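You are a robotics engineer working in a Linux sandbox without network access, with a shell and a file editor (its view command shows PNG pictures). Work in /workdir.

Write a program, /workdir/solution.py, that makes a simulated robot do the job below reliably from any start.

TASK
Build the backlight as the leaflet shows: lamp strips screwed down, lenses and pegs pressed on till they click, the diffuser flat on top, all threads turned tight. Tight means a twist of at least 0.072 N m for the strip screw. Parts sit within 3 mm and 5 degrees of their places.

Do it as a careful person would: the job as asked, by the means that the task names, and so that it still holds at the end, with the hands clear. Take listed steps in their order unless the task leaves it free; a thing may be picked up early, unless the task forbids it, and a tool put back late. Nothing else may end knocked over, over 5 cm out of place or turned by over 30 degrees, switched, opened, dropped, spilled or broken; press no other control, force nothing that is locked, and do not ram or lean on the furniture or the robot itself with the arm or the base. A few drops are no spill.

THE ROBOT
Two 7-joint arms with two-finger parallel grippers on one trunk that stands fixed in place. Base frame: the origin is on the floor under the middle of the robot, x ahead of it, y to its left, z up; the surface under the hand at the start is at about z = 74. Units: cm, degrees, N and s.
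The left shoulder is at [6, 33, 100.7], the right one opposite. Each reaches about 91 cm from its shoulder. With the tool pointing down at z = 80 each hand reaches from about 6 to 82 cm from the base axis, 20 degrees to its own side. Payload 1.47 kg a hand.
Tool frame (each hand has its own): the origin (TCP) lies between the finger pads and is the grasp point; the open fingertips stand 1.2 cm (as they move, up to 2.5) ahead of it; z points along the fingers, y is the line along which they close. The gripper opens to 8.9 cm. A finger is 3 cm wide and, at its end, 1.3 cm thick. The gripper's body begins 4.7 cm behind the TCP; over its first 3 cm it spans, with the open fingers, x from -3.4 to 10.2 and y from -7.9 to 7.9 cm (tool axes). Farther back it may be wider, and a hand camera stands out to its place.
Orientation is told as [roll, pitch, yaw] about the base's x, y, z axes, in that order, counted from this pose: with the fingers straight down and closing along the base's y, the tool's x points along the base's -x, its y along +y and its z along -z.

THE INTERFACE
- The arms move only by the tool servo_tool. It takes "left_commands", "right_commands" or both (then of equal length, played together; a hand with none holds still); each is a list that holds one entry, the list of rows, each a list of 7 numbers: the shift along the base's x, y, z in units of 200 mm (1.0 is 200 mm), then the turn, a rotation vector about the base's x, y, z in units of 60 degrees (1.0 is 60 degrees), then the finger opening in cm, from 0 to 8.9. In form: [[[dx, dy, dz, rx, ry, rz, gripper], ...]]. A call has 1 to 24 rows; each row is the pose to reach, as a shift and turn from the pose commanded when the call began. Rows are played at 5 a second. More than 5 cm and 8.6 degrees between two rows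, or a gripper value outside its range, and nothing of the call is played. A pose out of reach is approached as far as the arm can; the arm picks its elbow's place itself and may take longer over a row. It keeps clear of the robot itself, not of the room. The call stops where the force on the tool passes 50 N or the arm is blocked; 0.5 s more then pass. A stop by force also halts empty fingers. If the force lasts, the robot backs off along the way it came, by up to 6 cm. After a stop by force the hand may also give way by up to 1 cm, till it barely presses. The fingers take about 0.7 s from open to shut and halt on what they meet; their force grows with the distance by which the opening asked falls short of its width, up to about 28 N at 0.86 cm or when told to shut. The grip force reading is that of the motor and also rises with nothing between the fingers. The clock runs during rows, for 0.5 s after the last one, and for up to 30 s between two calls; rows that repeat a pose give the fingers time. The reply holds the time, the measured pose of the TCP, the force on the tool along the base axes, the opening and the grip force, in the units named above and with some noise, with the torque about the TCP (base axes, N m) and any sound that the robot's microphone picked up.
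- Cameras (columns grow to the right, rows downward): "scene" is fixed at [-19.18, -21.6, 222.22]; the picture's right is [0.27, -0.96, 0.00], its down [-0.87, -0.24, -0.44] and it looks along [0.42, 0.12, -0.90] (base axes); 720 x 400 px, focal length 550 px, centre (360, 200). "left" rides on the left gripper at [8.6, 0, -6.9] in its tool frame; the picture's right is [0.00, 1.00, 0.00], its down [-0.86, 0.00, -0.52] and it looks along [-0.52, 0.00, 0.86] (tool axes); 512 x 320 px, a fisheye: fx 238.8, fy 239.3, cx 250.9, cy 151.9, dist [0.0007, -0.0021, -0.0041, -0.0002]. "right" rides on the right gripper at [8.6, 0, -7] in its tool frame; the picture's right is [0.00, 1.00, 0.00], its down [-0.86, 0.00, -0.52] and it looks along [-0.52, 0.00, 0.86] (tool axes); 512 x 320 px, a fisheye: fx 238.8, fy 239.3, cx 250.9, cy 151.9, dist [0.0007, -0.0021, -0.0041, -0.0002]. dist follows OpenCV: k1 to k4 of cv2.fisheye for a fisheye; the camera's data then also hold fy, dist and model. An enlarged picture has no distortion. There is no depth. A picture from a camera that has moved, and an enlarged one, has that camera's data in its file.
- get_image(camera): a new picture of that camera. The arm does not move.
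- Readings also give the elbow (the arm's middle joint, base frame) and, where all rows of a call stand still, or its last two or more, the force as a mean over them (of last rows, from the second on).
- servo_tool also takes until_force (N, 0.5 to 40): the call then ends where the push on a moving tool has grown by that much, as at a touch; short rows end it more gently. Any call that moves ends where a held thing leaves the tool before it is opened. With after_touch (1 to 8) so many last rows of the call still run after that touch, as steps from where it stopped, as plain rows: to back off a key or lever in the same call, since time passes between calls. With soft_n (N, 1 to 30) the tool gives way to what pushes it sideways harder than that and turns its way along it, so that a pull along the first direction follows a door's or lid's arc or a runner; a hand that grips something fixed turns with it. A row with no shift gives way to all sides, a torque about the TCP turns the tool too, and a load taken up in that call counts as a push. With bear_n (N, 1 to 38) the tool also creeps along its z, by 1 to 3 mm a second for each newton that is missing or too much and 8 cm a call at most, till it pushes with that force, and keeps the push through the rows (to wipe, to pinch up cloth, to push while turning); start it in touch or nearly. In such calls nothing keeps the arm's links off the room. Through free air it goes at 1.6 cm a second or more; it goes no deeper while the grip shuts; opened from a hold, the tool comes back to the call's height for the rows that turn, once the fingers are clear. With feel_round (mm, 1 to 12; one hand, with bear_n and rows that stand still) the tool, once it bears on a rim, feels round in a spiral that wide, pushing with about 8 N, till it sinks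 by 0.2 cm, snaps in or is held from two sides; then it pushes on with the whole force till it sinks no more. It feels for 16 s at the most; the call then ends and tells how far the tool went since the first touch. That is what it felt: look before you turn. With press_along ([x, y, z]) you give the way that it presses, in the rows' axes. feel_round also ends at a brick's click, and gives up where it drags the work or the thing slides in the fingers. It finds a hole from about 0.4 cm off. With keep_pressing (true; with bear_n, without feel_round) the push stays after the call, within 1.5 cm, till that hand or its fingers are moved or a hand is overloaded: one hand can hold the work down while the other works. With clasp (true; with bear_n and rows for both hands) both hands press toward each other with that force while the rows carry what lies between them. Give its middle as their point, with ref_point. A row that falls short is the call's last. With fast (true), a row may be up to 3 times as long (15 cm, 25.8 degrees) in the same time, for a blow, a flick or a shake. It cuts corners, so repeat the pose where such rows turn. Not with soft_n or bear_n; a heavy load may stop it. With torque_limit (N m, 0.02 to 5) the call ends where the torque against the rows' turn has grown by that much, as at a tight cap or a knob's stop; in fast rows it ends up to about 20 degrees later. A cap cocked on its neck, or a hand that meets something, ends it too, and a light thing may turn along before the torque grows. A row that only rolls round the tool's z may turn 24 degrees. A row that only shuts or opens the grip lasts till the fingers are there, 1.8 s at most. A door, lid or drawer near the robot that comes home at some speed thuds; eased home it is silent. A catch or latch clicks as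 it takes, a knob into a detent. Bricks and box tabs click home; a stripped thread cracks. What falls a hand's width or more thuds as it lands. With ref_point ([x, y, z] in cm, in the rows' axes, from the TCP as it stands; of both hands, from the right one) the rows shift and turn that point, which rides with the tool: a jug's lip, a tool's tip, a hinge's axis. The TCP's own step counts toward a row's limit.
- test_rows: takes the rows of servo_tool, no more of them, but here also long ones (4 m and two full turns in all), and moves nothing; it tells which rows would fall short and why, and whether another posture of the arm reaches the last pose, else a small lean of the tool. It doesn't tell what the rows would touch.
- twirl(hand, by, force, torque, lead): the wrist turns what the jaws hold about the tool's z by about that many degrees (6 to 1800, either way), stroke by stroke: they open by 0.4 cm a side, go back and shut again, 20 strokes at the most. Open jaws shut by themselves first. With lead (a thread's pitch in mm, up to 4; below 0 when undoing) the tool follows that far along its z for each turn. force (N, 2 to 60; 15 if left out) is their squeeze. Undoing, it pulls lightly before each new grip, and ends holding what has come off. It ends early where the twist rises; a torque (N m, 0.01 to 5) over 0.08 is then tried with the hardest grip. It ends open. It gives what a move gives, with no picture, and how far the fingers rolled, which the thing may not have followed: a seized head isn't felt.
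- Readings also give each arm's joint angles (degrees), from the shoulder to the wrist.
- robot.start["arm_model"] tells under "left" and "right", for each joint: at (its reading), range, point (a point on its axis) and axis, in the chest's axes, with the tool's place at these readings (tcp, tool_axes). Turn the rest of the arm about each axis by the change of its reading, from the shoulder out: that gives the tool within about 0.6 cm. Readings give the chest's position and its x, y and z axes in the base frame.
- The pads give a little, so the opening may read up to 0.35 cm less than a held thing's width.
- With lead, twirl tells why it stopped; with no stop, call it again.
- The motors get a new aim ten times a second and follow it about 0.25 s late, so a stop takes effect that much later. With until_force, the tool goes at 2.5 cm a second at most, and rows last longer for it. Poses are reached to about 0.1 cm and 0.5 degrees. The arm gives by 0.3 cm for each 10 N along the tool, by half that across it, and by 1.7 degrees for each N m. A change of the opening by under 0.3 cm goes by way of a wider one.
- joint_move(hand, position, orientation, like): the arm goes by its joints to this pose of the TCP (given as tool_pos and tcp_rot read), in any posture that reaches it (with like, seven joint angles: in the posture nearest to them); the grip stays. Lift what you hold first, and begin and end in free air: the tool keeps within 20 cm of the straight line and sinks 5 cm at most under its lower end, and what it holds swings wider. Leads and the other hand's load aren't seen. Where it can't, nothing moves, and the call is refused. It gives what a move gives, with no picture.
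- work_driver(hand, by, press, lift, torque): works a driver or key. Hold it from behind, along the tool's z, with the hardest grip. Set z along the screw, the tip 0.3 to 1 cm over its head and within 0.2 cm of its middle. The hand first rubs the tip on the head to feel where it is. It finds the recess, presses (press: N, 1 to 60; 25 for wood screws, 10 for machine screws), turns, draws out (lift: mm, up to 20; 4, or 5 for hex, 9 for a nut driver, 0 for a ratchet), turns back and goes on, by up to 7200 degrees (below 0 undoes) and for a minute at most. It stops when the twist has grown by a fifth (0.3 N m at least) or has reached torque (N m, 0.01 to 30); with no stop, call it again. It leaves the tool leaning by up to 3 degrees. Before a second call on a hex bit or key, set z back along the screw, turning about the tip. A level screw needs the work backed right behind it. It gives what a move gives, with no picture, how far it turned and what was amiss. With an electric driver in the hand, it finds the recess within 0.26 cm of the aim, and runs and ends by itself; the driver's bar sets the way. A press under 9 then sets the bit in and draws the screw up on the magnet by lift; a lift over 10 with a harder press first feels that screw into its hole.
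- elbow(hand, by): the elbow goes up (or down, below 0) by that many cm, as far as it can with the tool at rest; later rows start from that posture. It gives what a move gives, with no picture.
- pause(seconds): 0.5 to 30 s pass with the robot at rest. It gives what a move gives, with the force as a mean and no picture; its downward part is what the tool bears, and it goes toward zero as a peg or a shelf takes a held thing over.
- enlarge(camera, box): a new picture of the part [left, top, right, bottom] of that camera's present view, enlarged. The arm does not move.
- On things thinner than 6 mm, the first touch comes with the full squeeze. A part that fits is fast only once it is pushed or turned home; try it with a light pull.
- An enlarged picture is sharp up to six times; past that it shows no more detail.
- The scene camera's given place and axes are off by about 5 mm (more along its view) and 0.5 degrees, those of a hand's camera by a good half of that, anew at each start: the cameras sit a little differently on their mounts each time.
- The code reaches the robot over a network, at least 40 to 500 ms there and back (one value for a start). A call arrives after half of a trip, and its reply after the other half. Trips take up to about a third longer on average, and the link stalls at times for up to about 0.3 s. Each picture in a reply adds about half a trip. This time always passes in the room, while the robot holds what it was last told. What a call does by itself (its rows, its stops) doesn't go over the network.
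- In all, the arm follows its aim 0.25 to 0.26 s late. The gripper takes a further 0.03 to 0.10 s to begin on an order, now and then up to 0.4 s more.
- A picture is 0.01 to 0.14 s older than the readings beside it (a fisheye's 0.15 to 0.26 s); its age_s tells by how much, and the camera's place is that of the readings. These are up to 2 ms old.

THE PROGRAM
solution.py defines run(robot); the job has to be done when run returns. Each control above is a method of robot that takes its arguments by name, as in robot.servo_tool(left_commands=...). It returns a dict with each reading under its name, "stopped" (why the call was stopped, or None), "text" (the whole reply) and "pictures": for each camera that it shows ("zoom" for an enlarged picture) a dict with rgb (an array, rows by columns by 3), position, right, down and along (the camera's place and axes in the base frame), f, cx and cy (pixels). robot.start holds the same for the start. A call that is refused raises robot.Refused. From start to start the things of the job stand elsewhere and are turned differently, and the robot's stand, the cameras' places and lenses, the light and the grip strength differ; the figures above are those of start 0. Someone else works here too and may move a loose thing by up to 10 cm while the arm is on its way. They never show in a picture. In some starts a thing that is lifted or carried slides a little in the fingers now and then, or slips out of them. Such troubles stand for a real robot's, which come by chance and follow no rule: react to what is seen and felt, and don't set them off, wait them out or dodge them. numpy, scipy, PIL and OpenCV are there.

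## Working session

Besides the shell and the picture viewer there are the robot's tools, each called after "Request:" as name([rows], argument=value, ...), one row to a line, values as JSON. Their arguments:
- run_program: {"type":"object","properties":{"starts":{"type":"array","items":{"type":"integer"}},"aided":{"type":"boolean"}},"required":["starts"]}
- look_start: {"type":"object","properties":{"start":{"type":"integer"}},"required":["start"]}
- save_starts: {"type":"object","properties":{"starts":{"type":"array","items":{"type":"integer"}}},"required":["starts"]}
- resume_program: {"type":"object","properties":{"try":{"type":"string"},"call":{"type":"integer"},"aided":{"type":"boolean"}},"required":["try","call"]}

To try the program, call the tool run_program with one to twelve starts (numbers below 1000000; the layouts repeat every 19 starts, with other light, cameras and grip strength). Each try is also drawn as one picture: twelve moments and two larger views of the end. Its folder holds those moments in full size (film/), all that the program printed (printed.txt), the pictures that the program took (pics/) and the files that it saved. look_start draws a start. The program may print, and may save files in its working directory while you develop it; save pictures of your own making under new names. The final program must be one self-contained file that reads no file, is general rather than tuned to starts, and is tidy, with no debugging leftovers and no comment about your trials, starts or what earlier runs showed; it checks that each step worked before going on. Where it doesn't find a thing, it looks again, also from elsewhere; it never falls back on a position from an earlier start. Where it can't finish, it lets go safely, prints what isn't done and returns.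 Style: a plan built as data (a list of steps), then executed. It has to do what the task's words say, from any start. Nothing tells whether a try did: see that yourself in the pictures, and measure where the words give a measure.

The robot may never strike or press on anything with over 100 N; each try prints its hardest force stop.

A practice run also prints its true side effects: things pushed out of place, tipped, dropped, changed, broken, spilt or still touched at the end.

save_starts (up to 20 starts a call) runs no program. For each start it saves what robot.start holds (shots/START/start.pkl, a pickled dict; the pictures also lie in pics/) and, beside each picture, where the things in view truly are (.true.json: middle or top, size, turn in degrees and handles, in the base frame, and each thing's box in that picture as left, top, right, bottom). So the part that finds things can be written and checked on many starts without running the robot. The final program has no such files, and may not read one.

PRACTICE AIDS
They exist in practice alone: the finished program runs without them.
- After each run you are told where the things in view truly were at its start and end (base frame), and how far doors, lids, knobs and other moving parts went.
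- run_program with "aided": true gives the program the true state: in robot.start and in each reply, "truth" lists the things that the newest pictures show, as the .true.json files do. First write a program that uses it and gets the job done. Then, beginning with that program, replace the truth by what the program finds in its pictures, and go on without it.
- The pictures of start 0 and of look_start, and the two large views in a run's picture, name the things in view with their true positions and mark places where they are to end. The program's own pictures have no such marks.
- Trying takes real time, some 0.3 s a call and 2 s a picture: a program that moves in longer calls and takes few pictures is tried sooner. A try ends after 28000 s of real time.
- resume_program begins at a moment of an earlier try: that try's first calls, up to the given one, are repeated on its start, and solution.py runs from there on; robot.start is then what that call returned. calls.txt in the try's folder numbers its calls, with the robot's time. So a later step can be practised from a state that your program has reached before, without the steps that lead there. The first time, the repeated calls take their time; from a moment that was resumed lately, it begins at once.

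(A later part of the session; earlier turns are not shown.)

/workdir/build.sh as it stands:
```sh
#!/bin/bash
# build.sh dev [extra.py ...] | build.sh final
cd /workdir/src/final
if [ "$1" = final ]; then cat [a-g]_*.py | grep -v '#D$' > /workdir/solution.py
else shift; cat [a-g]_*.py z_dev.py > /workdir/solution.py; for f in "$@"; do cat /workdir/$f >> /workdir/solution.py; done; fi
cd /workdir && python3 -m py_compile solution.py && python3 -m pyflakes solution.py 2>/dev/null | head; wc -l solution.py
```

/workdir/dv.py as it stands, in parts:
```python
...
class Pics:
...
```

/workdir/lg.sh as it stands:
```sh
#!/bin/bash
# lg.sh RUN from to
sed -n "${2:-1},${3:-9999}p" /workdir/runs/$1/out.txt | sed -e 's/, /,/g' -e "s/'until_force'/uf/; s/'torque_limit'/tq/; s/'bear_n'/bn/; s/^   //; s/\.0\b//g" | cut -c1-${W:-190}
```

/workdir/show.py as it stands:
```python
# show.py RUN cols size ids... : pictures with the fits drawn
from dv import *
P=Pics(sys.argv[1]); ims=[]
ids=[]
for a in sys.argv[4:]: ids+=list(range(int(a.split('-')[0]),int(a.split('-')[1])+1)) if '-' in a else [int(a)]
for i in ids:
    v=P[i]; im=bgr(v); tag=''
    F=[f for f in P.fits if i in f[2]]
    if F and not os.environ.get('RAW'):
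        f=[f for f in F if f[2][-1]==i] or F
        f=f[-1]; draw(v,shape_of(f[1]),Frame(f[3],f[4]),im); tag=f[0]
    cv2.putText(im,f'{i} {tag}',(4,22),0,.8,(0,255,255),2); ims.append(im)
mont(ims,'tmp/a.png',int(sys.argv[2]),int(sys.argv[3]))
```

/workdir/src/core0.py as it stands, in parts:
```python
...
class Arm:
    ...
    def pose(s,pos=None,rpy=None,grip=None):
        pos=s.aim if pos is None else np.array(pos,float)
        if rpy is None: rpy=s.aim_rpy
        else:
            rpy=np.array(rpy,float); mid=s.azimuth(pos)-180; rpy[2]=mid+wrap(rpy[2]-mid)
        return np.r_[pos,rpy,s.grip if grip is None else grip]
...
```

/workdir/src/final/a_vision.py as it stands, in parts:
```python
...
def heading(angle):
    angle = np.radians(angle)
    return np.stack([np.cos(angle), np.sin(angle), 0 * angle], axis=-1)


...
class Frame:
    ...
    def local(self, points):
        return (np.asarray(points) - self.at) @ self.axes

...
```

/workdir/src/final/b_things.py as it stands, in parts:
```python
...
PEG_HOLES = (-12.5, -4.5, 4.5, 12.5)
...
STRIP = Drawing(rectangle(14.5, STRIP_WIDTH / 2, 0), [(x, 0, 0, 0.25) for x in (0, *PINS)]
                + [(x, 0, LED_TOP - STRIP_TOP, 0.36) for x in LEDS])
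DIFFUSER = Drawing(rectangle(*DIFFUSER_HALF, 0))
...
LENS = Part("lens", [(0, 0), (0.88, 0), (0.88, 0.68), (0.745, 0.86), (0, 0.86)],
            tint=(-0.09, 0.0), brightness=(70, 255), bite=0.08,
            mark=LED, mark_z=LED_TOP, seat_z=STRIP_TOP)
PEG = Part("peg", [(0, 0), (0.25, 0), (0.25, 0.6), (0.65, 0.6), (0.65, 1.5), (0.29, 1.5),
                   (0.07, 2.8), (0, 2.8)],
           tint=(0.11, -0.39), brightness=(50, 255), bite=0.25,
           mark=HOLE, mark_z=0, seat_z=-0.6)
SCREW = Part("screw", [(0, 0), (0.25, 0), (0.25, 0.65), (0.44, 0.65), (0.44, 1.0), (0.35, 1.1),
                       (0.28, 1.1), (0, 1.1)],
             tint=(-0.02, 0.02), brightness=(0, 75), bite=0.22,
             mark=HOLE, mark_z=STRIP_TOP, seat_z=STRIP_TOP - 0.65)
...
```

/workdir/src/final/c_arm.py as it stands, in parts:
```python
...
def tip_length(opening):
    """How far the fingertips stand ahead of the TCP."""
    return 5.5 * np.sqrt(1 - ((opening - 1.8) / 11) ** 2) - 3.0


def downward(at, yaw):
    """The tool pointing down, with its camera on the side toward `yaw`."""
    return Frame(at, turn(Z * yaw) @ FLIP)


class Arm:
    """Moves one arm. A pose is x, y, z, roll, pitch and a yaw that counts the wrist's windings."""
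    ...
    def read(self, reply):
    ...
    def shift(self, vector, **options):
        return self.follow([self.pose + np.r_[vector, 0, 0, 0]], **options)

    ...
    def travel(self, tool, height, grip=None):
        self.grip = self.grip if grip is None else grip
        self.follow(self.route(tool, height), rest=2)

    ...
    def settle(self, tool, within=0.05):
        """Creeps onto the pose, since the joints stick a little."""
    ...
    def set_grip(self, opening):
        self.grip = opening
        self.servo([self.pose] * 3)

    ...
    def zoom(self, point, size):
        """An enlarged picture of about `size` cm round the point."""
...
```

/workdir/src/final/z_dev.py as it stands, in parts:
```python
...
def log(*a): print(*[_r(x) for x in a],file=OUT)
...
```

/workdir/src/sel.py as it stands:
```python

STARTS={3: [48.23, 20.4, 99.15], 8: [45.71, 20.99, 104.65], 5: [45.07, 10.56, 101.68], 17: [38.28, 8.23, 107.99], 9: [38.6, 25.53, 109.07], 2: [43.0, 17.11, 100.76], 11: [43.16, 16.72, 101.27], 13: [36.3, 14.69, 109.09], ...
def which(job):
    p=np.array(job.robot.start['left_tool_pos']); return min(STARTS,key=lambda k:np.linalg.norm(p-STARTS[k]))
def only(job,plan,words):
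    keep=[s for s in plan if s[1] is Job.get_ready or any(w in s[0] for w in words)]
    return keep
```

```bash
cd /workdir; ./lg.sh 020_start1 | grep -v "sight HOLE" | tail -32; ./lg.sh 020_start6 | grep -v "sight HOLE" | tail -22
```

```text
START 1
== find the pan and set the cameras right ()
locate PAN [3] [0.84] [39.5,-4.89,74.88] y-91.7 t0 TRUE [39.3,-5.4] [74,78] -92 0
sight PAN_MARKS [4] [0.96] [39.5,-4.92,74.88] y-91.7 t0 d [0,-0.03,0] TRUE [39.3,-5.4] [74,78] -92 0
> l {uf: 3} [39.5,-4.87,77.32,0,-0.1,-48.8] F [-0.6,-0.2,0.6] w 0.01 STOP
floor 74.89
calibrated left 21 [0.25,0.28,-0.03,-0.02,0.28,0.06,-0.19,-0.48,-0.06] [0.01,0.01,0.03]
calibrated right 20 [0.37,0,-0.17,0.11,0,-0.24,0.02,0.03,-0.09] [0.01,0.02,0.02]
-- done; call 33 t 75.6 rt 73
== lay the diffuser on top ()
locate PAN [15] [0.86] [39.41,-5.38,74.89] y-91.8 t0 TRUE [39.3,-5.4] [74,78] -92 0
sight PAN_MARKS [16] [0.89] [39.4,-5.38,74.89] y-91.8 t0 d [-0.01,0,0] TRUE [39.3,-5.4] [74,78] -92 0
locate DIFFUSER [17] [0.98] [42.72,-38.09,77.21] y3.1 t0 TRUE [42.7,-38.1] [77,77.2] -177 0
> r {uf: 6} [28.73,-43.65,80.01,-63.9,-16.9,-235.7] F [0.4,0.1,0.5] w 8.88 
grasp 0.2 0.2 [-5.65,0,17.43]
sight DIFFUSER [18] [0.39] [40.27,-5.49,88.08] y96.5 t16 d [0.82,-0.26,0]
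held plate DIFFUSER [18] [0.37] [40.25,-5.19,88.08] y96.9 t18 d [0.81,0.03,0]
sight DIFFUSER [19] [0.33] [38.86,-4.06,84.29] y96.4 t16 d [-0.54,1.15,0]
held plate DIFFUSER [19] [0.34] [38.82,-3.69,84.29] y97.1 t18 d [-0.58,1.52,0]
> r {uf: 3} [38.45,-24.54,85.31,-80.5,-8,-164.7] F [0.1,-1.3,0.3] w 0.18 
> r {uf: 5} [37.73,-24.23,80.48,-45.5,-26.3,-157.4] F [-0.5,-0.3,-0.1] w 8.88 
sight DIFFUSER [23] [0.51] [38.77,-4.21,77.41] y89 t0 d [-0.63,1.17,0]
-- done; call 78 t 169.8 rt 192
> l {uf: 15} [34.37,-9.86,106.75,0.2,-19.2,41.1] F [-0.2,-0.2,-0.6] w 8.91 
locate PAN [3] [0.77] [47.48,-15.99,74.88] y-90.2 t0 TRUE [47.3,-16] [74,78] -90 0
sight PAN_MARKS [4] [0.86] [47.46,-16.08,74.88] y-90.2 t0 d [-0.02,-0.09,0] TRUE [47.3,-16] [74,78] -90 0
> l {uf: 3} [47.48,-15.97,77.33,0,-0.2,-49.7] F [-0.2,0.1,0] w 0 STOP
floor 74.9
calibrated left 21 [0.27,0.23,-0.4,0.04,-0.06,-0.19,-0.16,0.15,0.22] [0.01,0.01,0.02]
calibrated right 21 [0.16,-0.23,-0.52,-0.03,0.52,-0.27,-0.05,-0.02,0.11] [0.01,0.02,0.03]
-- done; call 32 t 75.2 rt 72
== lay the diffuser on top ()
locate PAN [15] [0.84] [47.26,-15.94,74.9] y-89.9 t0 TRUE [47.3,-16] [74,78] -90 0
sight PAN_MARKS [16] [0.93] [47.24,-15.94,74.9] y-89.9 t0 d [-0.02,0,0] TRUE [47.3,-16] [74,78] -90 0
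locate DIFFUSER [17] [0.97] [47.49,-48.42,77.22] y-6.1 t0 TRUE [47.5,-48.5] [77,77.2] 174 0
> r {uf: 6} [32.72,-51.46,79.96,-63.8,-17.1,-245.3] F [-0.6,0.2,-0.5] w 8.89 
grasp 0.18 0.2 [-5.4,0,17.42]
sight DIFFUSER [18] [0.31] [50.35,-12.97,88.19] y97.8 t16 d [3.11,3.04,0]
held plate DIFFUSER [18] [0.31] [50.44,-12.71,88.19] y98.4 t15 d [3.21,3.29,0]
sight DIFFUSER [19] [0.26] [49.11,-14.67,84.27] y96.6 t16 d [1.95,0.93,0]
held plate DIFFUSER [19] [0.24] [49.06,-14.88,84.27] y97.1 t18 d [1.91,0.72,0]
> r {uf: 3} [42.35,-36.25,86.04,-78.5,-8.8,-160.9] F [-0.4,-0.1,-0.8] w 0.23 
> r {uf: 5} [41.59,-36.08,80.45,-46,-26.2,-155.5] F [-0.1,0.4,0.2] w 8.9 
sight DIFFUSER [23] [0.43] [48.68,-12.96,77.42] y93.7 t0 d [1.45,2.98,0]
-- done; call 77 t 174.1 rt 201
> l {uf: 15} [40.81,-13.69,106.81,0.2,-19,-19.8] F [0.3,0.5,-1.3] w 8.86 
```

View /workdir/runs/020_start1/film.png

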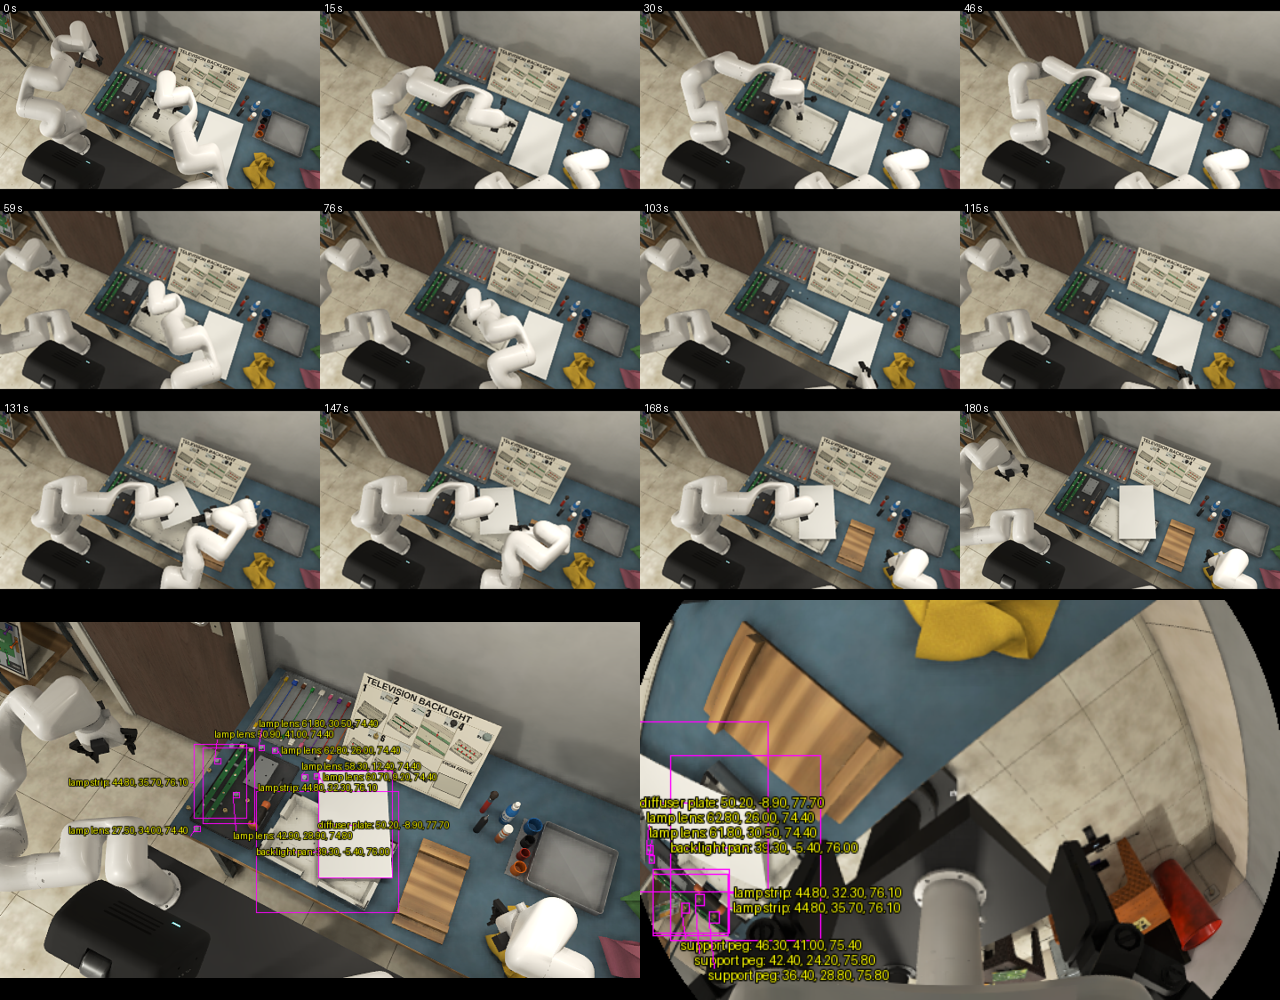

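```bash
cd /workdir && python3 - <<'E'
import sys; sys.argv=['x','020_start1','3','420','18-23']
exec(open('show.py').read())
P=Pics('020_start1')
for i in range(17,24): print(i,[(t['centre'],t['yaw'],t['tilt'],t['foot_top_z']) for t in P.d[i]['truth'] if 'diff' in t['name']])
E
cat src/e7.py
```

```text
17 [([42.7, -38.1, 77.1], -177.0, 0, [77.0, 77.2])]
18 [([51.7, -5.5, 83.6], -138.0, 28, [74.0, 93.1])]
19 [([51.0, -6.3, 81.5], -144.0, 21, [74.3, 88.8])]
20 [([51.0, -9.1, 79.9], -151.0, 16, [74.3, 85.4])]
21 [([50.7, -9.0, 79.7], -153.0, 17, [74.0, 85.4])]
22 [([50.2, -8.9, 77.7], -154.0, 3, [76.8, 78.7])]
23 [([50.2, -8.9, 77.7], -154.0, 2, [77.2, 78.2])]
def heading(h): return np.array([np.cos(np.radians(h)),np.sin(np.radians(h)),0])
def padpose(arm,P,head,th,w,depth=2.3,psi=35,near=None):
    a=heading(head); b=np.cross(UP,a); th,psi=np.radians([th,psi])
    at=a*np.cos(th)-UP*np.sin(th); n=a*np.sin(th)+UP*np.cos(th); z=at*np.cos(psi)+b*np.sin(psi)
    R=np.c_[np.cross(n,z),n,z]; rpy=Rotation.from_matrix(R@DOWN).as_euler('xyz',degrees=True)
    near=head-420; rpy[2]=near+wrap(rpy[2]-near)
    return np.r_[P+n*w/2+z*(depth-tip_length(w)),rpy,w]
def run(robot):
    L,R=Arm(robot,'left'),Arm(robot,'right')
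    T={t['name']:t for t in robot.start['truth']}
    D=np.array(T['diffuser plate']['centre']); D[2]=77; h=wrap(T['diffuser plate']['yaw']+180); C=np.array(T['backlight pan']['centre']); C[2]=77.2; g=T['backlight pan']['yaw']+180
    def snap(tag):
        r=robot.get_image(camera='left'); log('   ',tag,[(t['centre'],t['yaw'],t['tilt'],t['foot_top_z']) for t in r['truth'] if 'diff' in t['name']],R.joints)
    L.move([40,15,105],[0,0,-180]); L.move([45,min(12,D[1]+55),105],[45,0,-270+0]) if False else L.move([45,D[1]+50,100],[0,-25,-270+360-360]) if False else None
    L.move([42,D[1]+52,102],[0,-15,-90])
    off=5.5
    P=D-heading(h)*17.45-heading(h+90)*off
    R.move([40,-50,100],[0,0,-200]); R.say('turn')
    pre=padpose(R,P-heading(h)*3.5+UP*8,h,35,8.9)
    R.play(R.rows([np.r_[35,-58,100,0,0,-370,8.9],pre])); R.say('pre'); snap('pre')
    R.play(R.rows([padpose(R,P-heading(h)*3.5-UP*0.0,h,30,8.9),padpose(R,P-UP*0.3,h,30,8.9)],2),until_force=6); R.say('under'); snap('under')
    def lift(phi): return P+heading(h)*31*(1-np.cos(np.radians(phi)))+UP*31*np.sin(np.radians(phi))
    R.play(R.rows([padpose(R,lift(f),h,30-f/5,8.9) for f in(1,3,6,10,15,20,25)],1.5)); R.say('lifted'); snap('lifted')
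    R.play([padpose(R,lift(25),h,25,w) for w in(8,7,6,5,4,3,2,1,0.3,0,0,0)]); R.say('shut'); snap('shut')
    R.zoom(R.pos,10,'held')
    Q=C-heading(g)*17.45-heading(g+90)*off
    def carry(f,z):
        hh=h+(g-h)*f; c=D+(C-D)*f
        return padpose(R,c-heading(hh)*(17.45*np.cos(np.radians(25)))-heading(hh+90)*off+UP*z,hh,25,0)
    R.play(R.rows([padpose(R,lift(25)+UP*7,h,25,0)],2)); R.say('up'); snap('up')
    R.play(R.rows([carry(f,20) for f in np.linspace(0,1,10)],2.5)); R.say('carried'); snap('carried')
    def down(phi,back=0): return Q+heading(g)*(34.9*(1-np.cos(np.radians(phi)))-back)+UP*34.9*np.sin(np.radians(phi))
    R.play(R.rows([padpose(R,down(25,0.5)+UP*3,g,25,0)],2)); R.say('over'); snap('over')
    R.play(R.rows([padpose(R,down(25,0.5)-UP*0,g,25,0)],1),until_force=4); R.say('set'); snap('set')
    R.play([padpose(R,down(25,0.5),g,25,w) for w in(0.5,1,2,3,4,5,6,7,8,8.9)]); R.say('open'); snap('open')
    R.play(R.rows([padpose(R,down(f,0.5),g,25+(25-f)*1.1,8.9) for f in(22,19,16,13,10,7,5)],1.5)); R.say('low'); snap('low')
    R.play(R.rows([padpose(R,down(5,0.5)-UP*k*0.6-heading(g)*k*0.85,g,50,8.9) for k in(1,2,3)],0.5),until_force=5); R.say('out'); snap('out')
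    R.shift(-heading(g)*2+UP*1); R.shift([0,0,10]); snap('end')
    save(L,R)
```

View /workdir/tmp/a.png

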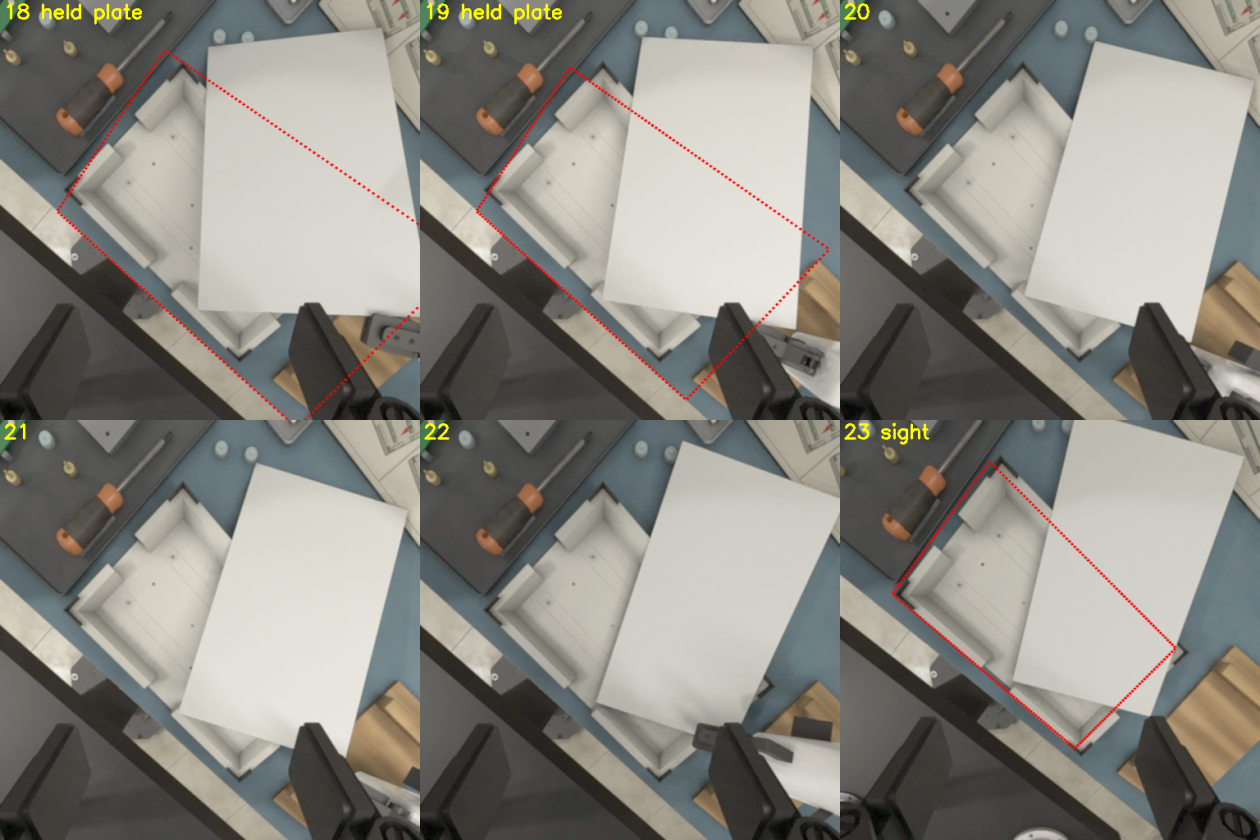

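```bash
cd /workdir && for r in runs/01[1-4]_start4; do echo $r; grep -h -A0 "\[(" $r/out.txt $r/printed.txt 2>/dev/null | cut -c1-110 | head -16; done; sed -n 30,80p runs/020_start1/calls.txt | cut -c1-150 | head -50
```

```text
runs/011_start4
runs/012_start4
runs/013_start4
runs/014_start4
30 70.9 s servo_tool
31 71.0 s enlarge
32 75.6 s servo_tool
33 75.7 s enlarge
34 79.2 s servo_tool
35 79.3 s enlarge
36 81.8 s enlarge
37 85.2 s servo_tool
38 85.3 s enlarge
39 93.2 s servo_tool
40 97.2 s servo_tool
41 102.7 s servo_tool
42 106.5 s servo_tool
43 107.8 s servo_tool
44 108.7 s servo_tool
45 110.0 s servo_tool
46 111.3 s servo_tool
47 112.6 s servo_tool
48 114.0 s servo_tool
49 114.8 s servo_tool
50 115.8 s servo_tool
51 117.6 s servo_tool
52 122.2 s servo_tool
53 125.8 s servo_tool
54 130.5 s servo_tool
55 130.6 s enlarge
56 133.9 s servo_tool
57 134.0 s enlarge
58 136.7 s servo_tool
59 138.9 s servo_tool
60 139.1 s enlarge
61 140.4 s servo_tool
62 141.3 s servo_tool
63 142.1 s servo_tool
64 142.9 s servo_tool
65 144.2 s servo_tool
66 145.5 s servo_tool
67 146.9 s servo_tool
68 147.7 s servo_tool
69 147.9 s enlarge
70 152.8 s servo_tool
71 152.9 s enlarge
72 155.2 s servo_tool
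73 156.6 s servo_tool
74 158.0 s servo_tool
75 162.6 s servo_tool
76 168.0 s servo_tool
77 169.8 s servo_tool
78 170.0 s enlarge
79 172.9 s servo_tool
```

```bash
cd /workdir && ./lg.sh 020_start3 | grep -v "sight HOLE\|scan \|settled" | sed -n 9,75p
```

```text
-- done; call 32 t 71.8 rt 72
== press a peg in ((-12.5,0),)
  seen screw 
 true [(44,19.2,74.4,0),(58.1,2.3,74,0)]
  seen lens 
 true [(47.8,33.9,74,0),(27.8,31.7,74,0),(27.7,13.8,74,0),(32.3,22.3,74.4,0),(27.6,-8.5,74,0),(40.7,24.8,74.4,0),(62.1,18.6,74,0),(31.4,12.3,74.4,0)]
  seen peg 0.91* 0.86* 0.82(27,27)
 true [(65.9,22.1,74.1,90),(59.7,13,74.4,0),(60,-6.7,74,0)]
identify peg [47] [0.91] [27.2,27.39,75.28] y0 t0
grasp fit yaw 180 lean 0 offset -0.6 w 1.3 risk 0.63 refused 0
sight peg [48] [0.84] [27.04,27.4,75.28] y0 t0 d [-0.16,0.02,0]
   fits [(0,0.88),(0,0.88),(180,0.74)]
hover peg [47,48] [0.89,0.87] [27.2,27.4,75.06] y0 t0 d [-0,0.01,-0.22]
> r {uf: 4} [26.54,27.44,78.67,-0.2,0,180.1] F [0.8,0.5,-0.7] w 2.13 
> r {uf: 3} [26.66,27.33,77.12,0.2,-0.1,180.1] F [0.9,0,0] w 2.13 
grasp 1.27 1.3 [-0.55,0,2.26]
> r {uf: 8} [26.57,27.47,80.3,-0.1,0,180.2] F [0.3,-0.9,-0.2] w 1.27 
sight peg [50] [-0.54] [42.37,2.3,79.16] y-90 t0 d [0.03,-0.17,0]
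held peg [50] [-0.54] [42.37,2.3,79.16] y-90 t0 d [0.03,-0.17,0]
> r {uf: 3} [42.23,3.32,78.45,-0.1,0.2,90.3] F [0.1,0.1,0.3] w 1.27 
> r {uf: 3} [42.39,3.31,78.31,-0,-0.2,90.4] F [1.2,0.5,0] w 1.27 STOP
touch [0.08,0.01,0.69]
> r {bn: 8} [42.43,3.32,77.91,0.1,-0.1,90.4] F [-2.8,-1.7,6.4] w 1.27 
pressed [0.12,0.02,0.29]
> r {bn: 13} [42.42,3.31,77.56,0.2,-0.1,90.4] F [-4.4,-5.1,14.7] w 1.27  heard: snap
pressed [0.11,0.01,-0.06]
-- done; call 103 t 160.1 rt 195
== press a peg in ((-4.5,0),)
identify peg [51] [0.92] [59.66,12.98,75.28] y0 t0 TRUE [59.7,13] [74.4,77.2] -18 0
grasp fit yaw -170 lean 0 offset 0 w 1.3 risk 1.21 refused 0
sight peg [52] [0.84] [59.84,13.05,75.28] y0 t0 d [0.18,0.07,0] TRUE [59.7,13] [74.4,77.2] -18 0
   fits [(0,0.87),(0,0.87),(180,0.71)]
hover peg [51,52] [0.9,0.83] [59.66,13.01,75.55] y0 t0 d [-0,0.03,0.27] TRUE [59.7,13] [74.4,77.2] -18 0
> l {uf: 4} [59.66,12.89,79.31,0,0.1,-169.9] F [0.2,0.2,-0.2] w 2.06 
> l {uf: 3} [59.79,13.02,77.79,0,0.1,-170.4] F [0.2,-0.2,0] w 2.06 
grasp 1.32 1.3 [0.02,-0,2.24]
> l {uf: 8} [59.62,12.96,80.88,0,0,-169.9] F [0.2,-0.2,0.8] w 1.32 
!! MISHAP press a peg in the left hand lost what it held
> l {uf: 15} [42.44,-5.19,81.31,0.1,-0.1,-89.9] F [0.1,-0.3,-0.6] w 0.33 STOP stopped in row 1 (left hand): the held thing left the tool; the commanded pose is now the measured one
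!! RECOVER stopped in row 1 (left hand): the held thing left the tool; the commanded pose is now the measured one
== press a peg in ((-4.5,0),)
identify peg [53] [0.95] [60.03,-6.76,75.31] y0 t0 TRUE [60,-6.7] [74,76.8] 149 0
grasp fit yaw 180 lean 0 offset 0 w 1.3 risk 0.47 refused 2
sight peg [54] [0.86] [59.89,-6.72,75.31] y0 t0 d [-0.14,0.04,0] TRUE [60,-6.7] [74,76.8] 149 0
   fits [(0,0.9),(1,0.9),(180,0.75)]
hover peg [53,54] [0.94,0.86] [60.03,-6.74,75.1] y0 t0 d [0,0.02,-0.21] TRUE [60,-6.7] [74,76.8] 149 0
> r {uf: 4} [60.06,-6.74,78.85,-0.1,-0.3,180.2] F [-0.3,0.4,0.8] w 2.11 
> r {uf: 3} [60.09,-6.85,77.39,0,0,179.9] F [0.1,1.1,-0.3] w 2.11 
grasp 1.32 1.3 [-0.01,-0,2.17]
> r {uf: 8} [59.99,-6.74,80.36,0,0,179.9] F [-0.3,1.1,-0.4] w 1.32 
sight peg [56] [-0.48] [42.5,-5.42,79.09] y-89.1 t0 d [0.05,-0.02,0] TRUE [42.5,-5.3] [78,80.8] 60 2
held peg [56] [-0.48] [42.5,-5.42,79.09] y-89.1 t0 d [0.05,-0.02,0] TRUE [42.5,-5.3] [78,80.8] 60 2
> r {uf: 3} [42.47,-5.31,78.66,-0.2,0.2,90.4] F [-0.4,-1,0.6] w 1.32 STOP
> r {uf: 3} [42.55,-5.31,78.64,-0.2,0,90.4] F [-0.8,0,3.1] w 1.32 STOP
touch [0.12,0.03,1.1]
> r {bn: 8} [42.67,-5.28,78.59,-0.3,-0,90.4] F [0.7,0.4,7.4] w 1.32 
pressed [0.24,0.06,1.05]
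> r {bn: 13} [42.79,-5.2,78.55,-0.4,0,90.4] F [-0.5,-0.1,11.6] w 1.32 
pressed [0.36,0.14,1.01]
> r {bn: 14,'feel_round': 3} [42.84,-5.12,78.59,-0.7,-0.1,89.8] F [-0.1,-0.4,6.8] w 1.32  the right tool went since the first touch: [0.03,0.09,0.06]
pressed [0.41,0.22,1.05]
!! MISHAP press a peg in it did not click
> r {uf: 15} [42.71,-5.17,81.39,-0.7,-0.1,91] F [0.2,0.1,1] w 1.32 
> r {uf: 3} [42.44,-1.31,78.86,-0.1,0.1,41.1] F [-0.1,0.1,0.7] w 1.32 
> r {uf: 2} [42.53,-1.32,78.15,-0.1,0.1,41.1] F [0.3,-0.4,0.7] w 1.32 STOP
== press a peg in ((-4.5,0),)
identify peg [61] [0.77] [42.6,-1.39,75.99] y0 t0 TRUE [42.6,-1.3] [74.9,77.7] 10 0
```

```bash
cd /workdir && ./lg.sh 020_start2 | grep -v "sight HOLE\|scan \|settled" | awk '/== press/{n++} n>=4' | head -70
```

```text
== press a peg in ((12.5,0),)
identify peg [59] NONE
!! MISHAP press a peg in it is not where it was seen
> r {uf: 15} [64.77,-12.78,92.68,0.3,-18.9,19] F [-0.7,-0.4,-0.2] w 8.83 
== press a peg in ((12.5,0),)
  seen screw 
 true [(37.6,12.1,74.4,0),(55.2,18.9,74.4,0)]
  seen lens 
 true [(34.6,29.5,74,0),(21.9,2.2,74,0),(56.7,10,74,0),(54.8,-6.3,74,0),(23.2,-1.9,74,0),(47.5,31,74,0),(48,19.9,74.4,0),(55.4,-19.2,74,0)]
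  seen peg 0.65L(58,14)
 true [(57.5,23.9,74,0),(22.2,21.9,74,0),(57.8,1.2,74,0),(40.1,-3.1,78.4,1),(40.1,-2.9,74.3,0),(39.4,-11.1,78.2,1),(39.4,-10.9,74.3,1),(38.7,-19.9,78,1),(38.6,-19.9,74.3,1)]
identify peg [96] [0.78] [58.07,14.55,74.88] y153.4 t90
grasp hand over yaw -26.6 lean 0 offset -2.17 w 0.5 risk 2.62 refused 0
sight peg [97] [0.65] [58.23,14.45,74.88] y153.4 t90 d [0.16,-0.09,0]
   fits [(89,0.73),(88,0.6)]
hover peg [96,97] [0.79,0.68] [58.06,14.54,74.66] y153.5 t89 d [-0.01,-0,-0.22]
> l {uf: 4} [60.09,13.41,78.51,0,-0.1,-26.3] F [-0.4,0.1,0.5] w 1.31 
> l {uf: 3} [60.04,13.7,77.32,0,-0.1,-26.8] F [0.3,0,-0.4] w 1.31 STOP
blocked [0.02,0.13,0.48] 74.82
grasp move yaw -26.46 lean -45 offset -1.3 w 1.3 risk 4.71 refused 0
sight peg [98] [0.7] [58.12,14.58,74.66] y153.5 t89 d [0.06,0.03,0]
   fits [(91,0.72),(90,0.5)]
hover peg [96,98] [0.74,0.71] [58.1,14.57,74.67] y-25.5 t91 d [0.04,0.02,0.01]
> l {uf: 4} [56.56,15.5,78.1,0.3,-45.1,-27] F [-0.2,0,0.3] w 2.1 
> l {uf: 3} [57.51,14.76,77.04,-0.1,-45,-26.3] F [1,0,0.1] w 2.1 
grasp 1.27 1.3 [-1.36,0,2.2]
> l {uf: 8} [57.59,14.75,80.15,0.5,-45.1,-26.9] F [0.1,-0.1,0.3] w 1.27 
> l {uf: 3} [39.93,-6.4,79.22,-0.2,-44.9,-109.8] F [-0.4,-0.6,0.4] w 1.27 
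> l {uf: 2} [39.84,-6.31,77.84,-0.2,-44.9,-109.8] F [-0.8,0.8,0.6] w 1.27 STOP
identify peg [99] [0.68] [39.57,-6.83,75.56] y70.2 t90
grasp hand over yaw -109.82 lean 0 offset -2.17 w 0.5 risk 0.83 refused 0
sight peg [100] [0.65] [39.64,-6.88,75.56] y70.2 t90 d [0.06,-0.05,0]
   fits [(91,0.63),(91,0.48)]
hover peg [99,100] [0.67,0.58] [39.61,-6.85,75.52] y-109.5 t91 d [0.03,-0.02,-0.05]
> l {uf: 4} [38.85,-8.54,79.19,0.1,0,-109.8] F [0.1,-0.4,0.3] w 1.23 
> l {uf: 3} [38.88,-8.83,78.38,0.1,0,-109.8] F [0.6,1.1,0.4] w 1.23 STOP
blocked [0.06,-0.01,0.69] 75.88
grasp move yaw -108.95 lean 0 offset 0 w 1.3 risk 3.24 refused 1
sight peg [101] [0.65] [39.61,-6.85,75.52] y-109.5 t91 d [0,-0,0]
   fits [(90,0.65),(90,0.48)]
hover peg [99,101] [0.67,0.64] [39.6,-6.84,75.5] y171.6 t90 d [-0.01,0.01,-0.01]
> l {uf: 4} [39.59,-6.86,79.07,0.1,-0.1,-108.8] F [0.5,0.8,-0.1] w 2.06 
> l {uf: 3} [39.65,-6.72,77.61,-0.1,0.3,-108.8] F [-0.2,-0.3,0.6] w 2.06 
grasp 1.28 1.3 [0.05,-0,2.2]
> l {uf: 8} [39.56,-6.82,80.82,0,0.3,-108.8] F [0.5,0,0.5] w 1.28 
> l {uf: 3} [39.73,-6.79,78.75,-0.1,-0.2,-110.2] F [-0.5,0.2,0.6] w 1.28 
> l {uf: 2} [39.81,-6.85,77.65,-0.1,-0.2,-110.2] F [0.1,0,1] w 1.28 STOP
identify peg [102] [0.72] [39.68,-6.85,75.56] y68.5 t90
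grasp hand over yaw -111.55 lean 0 offset -2.17 w 0.5 risk 0.85 refused 0
sight peg [103] [0.62] [39.72,-6.92,75.56] y68.5 t90 d [0.04,-0.07,0]
   fits [(90,0.64),(90,0.47)]
hover peg [102,103] [0.64,0.63] [39.74,-6.87,75.5] y68.7 t90 d [0.06,-0.02,-0.06]
> l {uf: 4} [38.67,-8.87,78.96,-0.1,-0.1,-111.4] F [-1.2,-0.3,-0.9] w 1.32 
> l {uf: 3} [39,-8.89,78.4,-0.1,-0.1,-111.4] F [0.8,0.9,0.8] w 1.32 STOP
blocked [0.02,0.06,0.72] 75.9
grasp move yaw -109.85 lean 0 offset 0 w 1.3 risk 3.24 refused 1
sight peg [104] [0.65] [39.75,-6.83,75.5] y68.7 t90 d [0.01,0.04,0]
   fits [(89,0.64),(91,0.48)]
hover peg [102,104] [0.66,0.63] [39.73,-6.86,75.54] y69.7 t89 d [-0.01,0.01,0.04]
> l {uf: 4} [39.68,-6.91,79.19,0,0,-109.7] F [-1.2,-0.4,-0.4] w 2.13 
> l {uf: 3} [39.74,-6.96,77.76,0,0,-110.2] F [0.1,-0.7,0] w 2.13 
grasp 1.26 1.3 [-0.05,-0,2.12]
> l {uf: 8} [39.66,-6.97,80.65,0,0,-109.7] F [1,1.4,-0.7] w 1.26 
> l {uf: 3} [39.8,-6.99,78.91,0,0,-109.7] F [0.6,0.3,1.3] w 1.26 
> l {uf: 2} [39.84,-6.85,77.6,0,0,-109.7] F [-0.4,-0.9,0.6] w 1.26 STOP
identify peg [105] [0.68] [39.72,-6.8,75.56] y69.8 t90
grasp hand over yaw -110.16 lean 0 offset -2.17 w 0.5 risk 0.85 refused 0
sight peg [106] [0.67] [39.76,-6.83,75.56] y69.8 t90 d [0.04,-0.03,0]
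   fits [(90,0.64),(90,0.48)]
hover peg [105,106] [0.68,0.61] [39.74,-6.81,75.55] y-108.9 t90 d [0.02,-0.01,-0.02]
```

```bash
cd /workdir && python3 - <<'E'
import sys; sys.argv=['x','020_start2','4','320','59','96','97','98','99','100','101','102']
exec(open('show.py').read())
P=Pics('020_start2')
for i in (96,99,100): print(i,[t for t in P.d[i]['truth'] if 'peg' in t['name']])
E
./lg.sh 020_start10 | grep -v "sight HOLE\|scan \|settled" | awk '/== press/{n++} n>=2' | grep "grasp \|blocked\|ident\|MISH" | head -24
```

```text
96 [{'name': 'support peg', 'centre': [40.1, -2.9, 75.7], 'size': [1.3, 1.3, 2.8], 'yaw': 179.0, 'tilt': 0, 'foot_top_z': [74.3, 77.1]}, {'name': 'support peg', 'centre': [39.4, -10.9, 75.7], 'size': [1.3, 1.3, 2.8], 'yaw': -175.0, 'tilt': 1, 'foot_top_z': [74.3, 77.1]}]
99 [{'name': 'support peg', 'centre': [40.1, -2.9, 75.7], 'size': [1.3, 1.3, 2.8], 'yaw': 179.0, 'tilt': 0, 'foot_top_z': [74.3, 77.1]}, {'name': 'support peg', 'centre': [39.4, -10.9, 75.7], 'size': [1.3, 1.3, 2.8], 'yaw': -175.0, 'tilt': 1, 'foot_top_z': [74.3, 77.1]}, {'name': 'support peg', 'centre': [38.6, -19.9, 75.7], 'size': [1.3, 1.3, 2.8], 'yaw': 113.0, 'tilt': 1, 'foot_top_z': [74.3, 77.1]}]
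100 [{'name': 'support peg', 'centre': [40.1, -2.9, 75.7], 'size': [1.3, 1.3, 2.8], 'yaw': 179.0, 'tilt': 0, 'foot_top_z': [74.3, 77.1]}, {'name': 'support peg', 'centre': [39.4, -10.9, 75.7], 'size': [1.3, 1.3, 2.8], 'yaw': -175.0, 'tilt': 1, 'foot_top_z': [74.3, 77.1]}, {'name': 'support peg', 'centre': [38.6, -19.9, 75.7], 'size': [1.3, 1.3, 2.8], 'yaw': 113.0, 'tilt': 1, 'foot_top_z': [74.3, 77.1]}]
identify peg [51] [0.84] [59.01,-3.79,75.31] y0 t0
grasp fit yaw 170 lean 0 offset 0 w 1.3 risk 1.07 refused 0
grasp 1.28 1.3 [0.03,0,2.25]
identify peg [55] [0.89] [54.89,-14.97,75.31] y0 t0 TRUE [54.8,-15.1] [74,76.8] 143 0
grasp fit yaw 170 lean 0 offset 0 w 1.3 risk 0.31 refused 0
grasp 1.28 1.3 [0,0,2.31]
identify peg [91] [0.83] [61.96,0.34,74.88] y-0.1 t90 TRUE [62.3,0.3] [73.9,75.4] 89 90
grasp hand over yaw 179.86 lean 0 offset -2.17 w 0.5 risk 2.68 refused 0
blocked [0.17,-0.04,0.45] 74.81
grasp move yaw 179.73 lean 0 offset 0.6 w 1.3 risk 4.6 refused 2
grasp 1.29 1.3 [0.65,0,2.17]
identify peg [94] [0.72] [38.49,-16.55,75.56] y67.4 t90 TRUE [38.6,-16.3] [74.8,76.3] 158 90
grasp hand over yaw -112.57 lean 0 offset -2.17 w 0.5 risk 0.82 refused 0
blocked [0.03,0.18,0.59] 75.87
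grasp move yaw -111.33 lean 0 offset 0 w 1.3 risk 3.17 refused 1
grasp 1.31 1.3 [0.03,-0,2.16]
identify peg [97] [0.72] [38.53,-16.78,75.56] y66.9 t90 TRUE [38.7,-16.5] [74.8,76.3] 158 90
grasp hand over yaw -113.1 lean 0 offset -2.17 w 0.5 risk 0.86 refused 0
blocked [0.03,0.02,0.89] 76.13
grasp move yaw -112.39 lean 0 offset 0 w 1.3 risk 3.22 refused 1
grasp 1.29 1.3 [0.03,0,2.15]
identify peg [100] [0.71] [38.4,-16.65,75.56] y67.4 t90 TRUE [38.5,-16.4] [74.8,76.3] 158 90
grasp hand over yaw -112.56 lean 0 offset -2.17 w 0.5 risk 0.82 refused 0
blocked [0.02,0.12,0.72] 75.96
```

View /workdir/tmp/a.png

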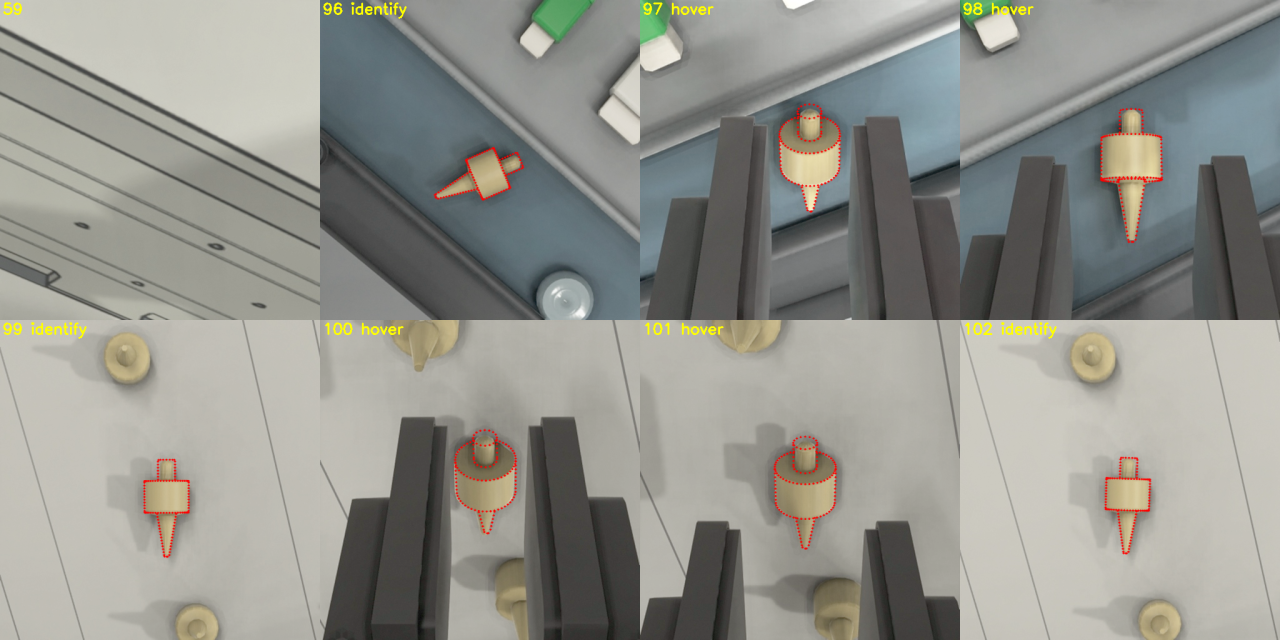

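```bash
cd /workdir && cat > src/t2.py <<'E'
ATTEMPTS=1
def probe(job):
    arm=job.active; peg=job.pan([PEG_HOLES[1],0,0]); yaw=job.pan.yaw+180
    arm.set_grip(0)
    for h in 0.25,0.65:
      for side in 1,-1:
        t=downward(peg+Z*(h+tip_length(0))+side*3.0*heading(yaw),yaw)
        arm.travel(t,job.clear_height); arm.settle(t)
        arm.shift(-side*1.3*heading(yaw),step=0.06,until_force=1.5)
        r=arm.robot.pause(seconds=0.5); arm.read(r)
        log('PROBE',h,side,arm.tool.local(peg),r[arm.side+'_contact_force'])
        arm.zoom(peg,5)
        arm.shift(side*0.7*heading(yaw))
def watch(job):
    servo=Arm.servo
    def spy(s,poses,**o):
        if s.side=='right' and len(poses)>6 and s.load is DIFFUSER and not o:
            for k in range(0,len(poses),5): spy(s,poses[k:k+5])
            return False
        r=servo(s,poses,**o)
        if s.side=='right' and abs(s.pose[3])>30:
            q=s.robot.get_image(camera='scene')
            T=[t for t in q['truth'] if 'diff' in t['name']]
            e=s.tool@s.held if s.load else None
            log('   D',s.pose,'w',s.opening,s.reply['right_grip_force'],np.array(s.reply['right_moment']),[(t['centre'],t['yaw'],t['tilt'],t['foot_top_z']) for t in T],*([e.at,e.yaw,e.tilt] if e else []))
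        return r
    Arm.servo=spy
def dev_filter(job,plan):
    k=which(job); log('START',k)
    job.wanted[STRIP]=job.wanted[SCREW]=job.wanted[LENS]=0
    if k==4:
        job.wanted[PEG]=1
        return plan[:1]+[plan[-4],('probe',probe,())]
    watch(job)
    return only(job,plan,['diffuser'])
E
./build.sh dev src/sel.py src/t2.py
```

```text
1487 solution.py
```

Request:
run_program(starts=[4,1], aided=true)

```text
start 4: the program ran to its end; ended at 216 s after 107 calls; force stops 0; side effects: none; picture: runs/021_start4/film.png
truly, at the start (base frame, cm): backlight pan middle [42.3, -6.0, 76.0], turned -90.0 degrees; diffuser plate middle [45.0, -39.0, 77.1], turned -180.0 degrees; lamp strip middle [44.8, 35.7, 76.1], turned 0.0 degrees; lamp strip middle [44.8, 32.3, 76.1], turned 0.0 degrees; lamp lens middle [57.6, 30.3, 74.8], turned 156.0 degrees; lamp lens middle [27.9, 3.4, 74.4], turned 29.0 degrees; lamp lens middle [43.6, 23.0, 74.8], turned 2.0 degrees; lamp lens middle [35.8, 27.7, 74.8], turned 19.0 degrees; lamp lens middle [59.5, 5.4, 74.4], turned -29.0 degrees; lamp lens middle [43.8, 27.1, 74.8], turned 162.0 degrees; lamp lens middle [40.3, 23.5, 74.8], turned 90.0 degrees; lamp lens middle [41.2, 40.8, 74.4], turned -108.0 degrees; support peg middle [60.0, 15.4, 76.2], turned -9.0 degrees; support peg middle [62.8, 29.3, 75.4], turned 51.0 degrees; support peg middle [30.4, 16.8, 75.8], turned 127.0 degrees; support peg middle [56.9, 9.4, 75.4], turned 91.0 degrees
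truly, at the end (base frame, cm): backlight pan middle [42.4, -6.0, 76.0], turned -90.0 degrees; diffuser plate middle [45.0, -39.0, 77.1], turned -180.0 degrees; lamp strip middle [44.8, 35.7, 76.1], turned 0.0 degrees; lamp strip middle [44.8, 32.3, 76.1], turned 0.0 degrees; lamp lens middle [57.6, 30.3, 74.8], turned 156.0 degrees; lamp lens middle [27.9, 3.4, 74.4], turned 29.0 degrees; lamp lens middle [43.6, 23.0, 74.8], turned 2.0 degrees; lamp lens middle [35.8, 27.7, 74.8], turned 19.0 degrees; lamp lens middle [59.5, 5.4, 74.4], turned -29.0 degrees; lamp lens middle [43.8, 27.1, 74.8], turned 162.0 degrees; lamp lens middle [40.3, 23.5, 74.8], turned 90.0 degrees; lamp lens middle [41.2, 40.8, 74.4], turned -108.0 degrees; support peg middle [60.0, 15.4, 76.2], turned -9.0 degrees; support peg middle [62.8, 29.3, 75.4], turned 51.0 degrees; support peg middle [42.4, -1.5, 75.7], turned 77.0 degrees; support peg middle [56.9, 9.4, 75.4], turned 91.0 degrees

start 1: the program ran to its end; ended at 67 s after 31 calls; force stops 0; side effects: none; picture: runs/021_start1/film.png
truly, at the start (base frame, cm): backlight pan middle [39.3, -5.4, 76.0], turned -92.0 degrees; diffuser plate middle [42.7, -38.1, 77.1], turned -177.0 degrees; lamp strip middle [44.8, 35.7, 76.1], turned 0.0 degrees; lamp strip middle [44.8, 32.3, 76.1], turned 0.0 degrees; strip screw middle [56.2, 0.3, 74.5], turned -38.0 degrees; lamp lens middle [42.9, 28.9, 74.8], turned 131.0 degrees; lamp lens middle [57.9, 6.5, 74.4], turned 131.0 degrees; lamp lens middle [50.9, 41.0, 74.4], turned -19.0 degrees; lamp lens middle [56.9, 11.2, 74.4], turned -135.0 degrees; lamp lens middle [61.8, 30.5, 74.4], turned -32.0 degrees; lamp lens middle [27.5, 34.0, 74.4], turned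 -130.0 degrees; lamp lens middle [62.8, 26.0, 74.4], turned -67.0 degrees; lamp lens middle [57.8, 39.6, 74.4], turned 11.0 degrees; support peg middle [46.3, 41.0, 75.4], turned -58.0 degrees; support peg middle [32.0, 39.7, 75.4], turned 138.0 degrees; support peg middle [42.4, 24.2, 75.8], turned 96.0 degrees
truly, at the end (base frame, cm): backlight pan middle [39.3, -5.4, 76.0], turned -92.0 degrees; diffuser plate middle [42.7, -38.1, 77.1], turned -177.0 degrees; lamp strip middle [44.8, 35.7, 76.1], turned 0.0 degrees; lamp strip middle [44.8, 32.3, 76.1], turned 0.0 degrees; strip screw middle [65.7, 12.2, 74.9], turned 58.0 degrees; lamp lens middle [42.9, 28.9, 74.8], turned 131.0 degrees; lamp lens middle [57.9, 6.5, 74.4], turned 131.0 degrees; lamp lens middle [50.9, 41.0, 74.4], turned -19.0 degrees; lamp lens middle [56.9, 11.2, 74.4], turned -135.0 degrees; lamp lens middle [61.8, 30.5, 74.4], turned -32.0 degrees; lamp lens middle [27.5, 34.0, 74.4], turned -130.0 degrees; lamp lens middle [62.8, 26.0, 74.4], turned -67.0 degrees; lamp lens middle [57.8, 39.6, 74.4], turned 11.0 degrees; support peg middle [46.3, 41.0, 75.4], turned -58.0 degrees; support peg middle [32.0, 39.7, 75.4], turned 138.0 degrees; support peg middle [42.4, 24.2, 75.8], turned 96.0 degrees
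find the pan and set the cameras right: the left camera saw too few of the pan's holes
Not done: find the pan and set the cameras right
Not done: lay the diffuser on top
```

```bash
cd /workdir; ./lg.sh 021_start4 | grep "PROBE\|MISH\|Error"; W=220 ./lg.sh 021_start1 | grep "^D\|grasp"
```

```text
PROBE 0.25 1 [-2.23,-0.03,2.62] [-0.3,-0.3,0.3]
PROBE 0.25 -1 [2.03,0.08,2.72] [0.6,-0.7,-0.5]
PROBE 0.65 1 [-2.23,-0.02,3.08] [0,0.6,-0.8]
PROBE 0.65 -1 [2.04,-0.03,3.09] [0.2,-0.3,0.4]
```

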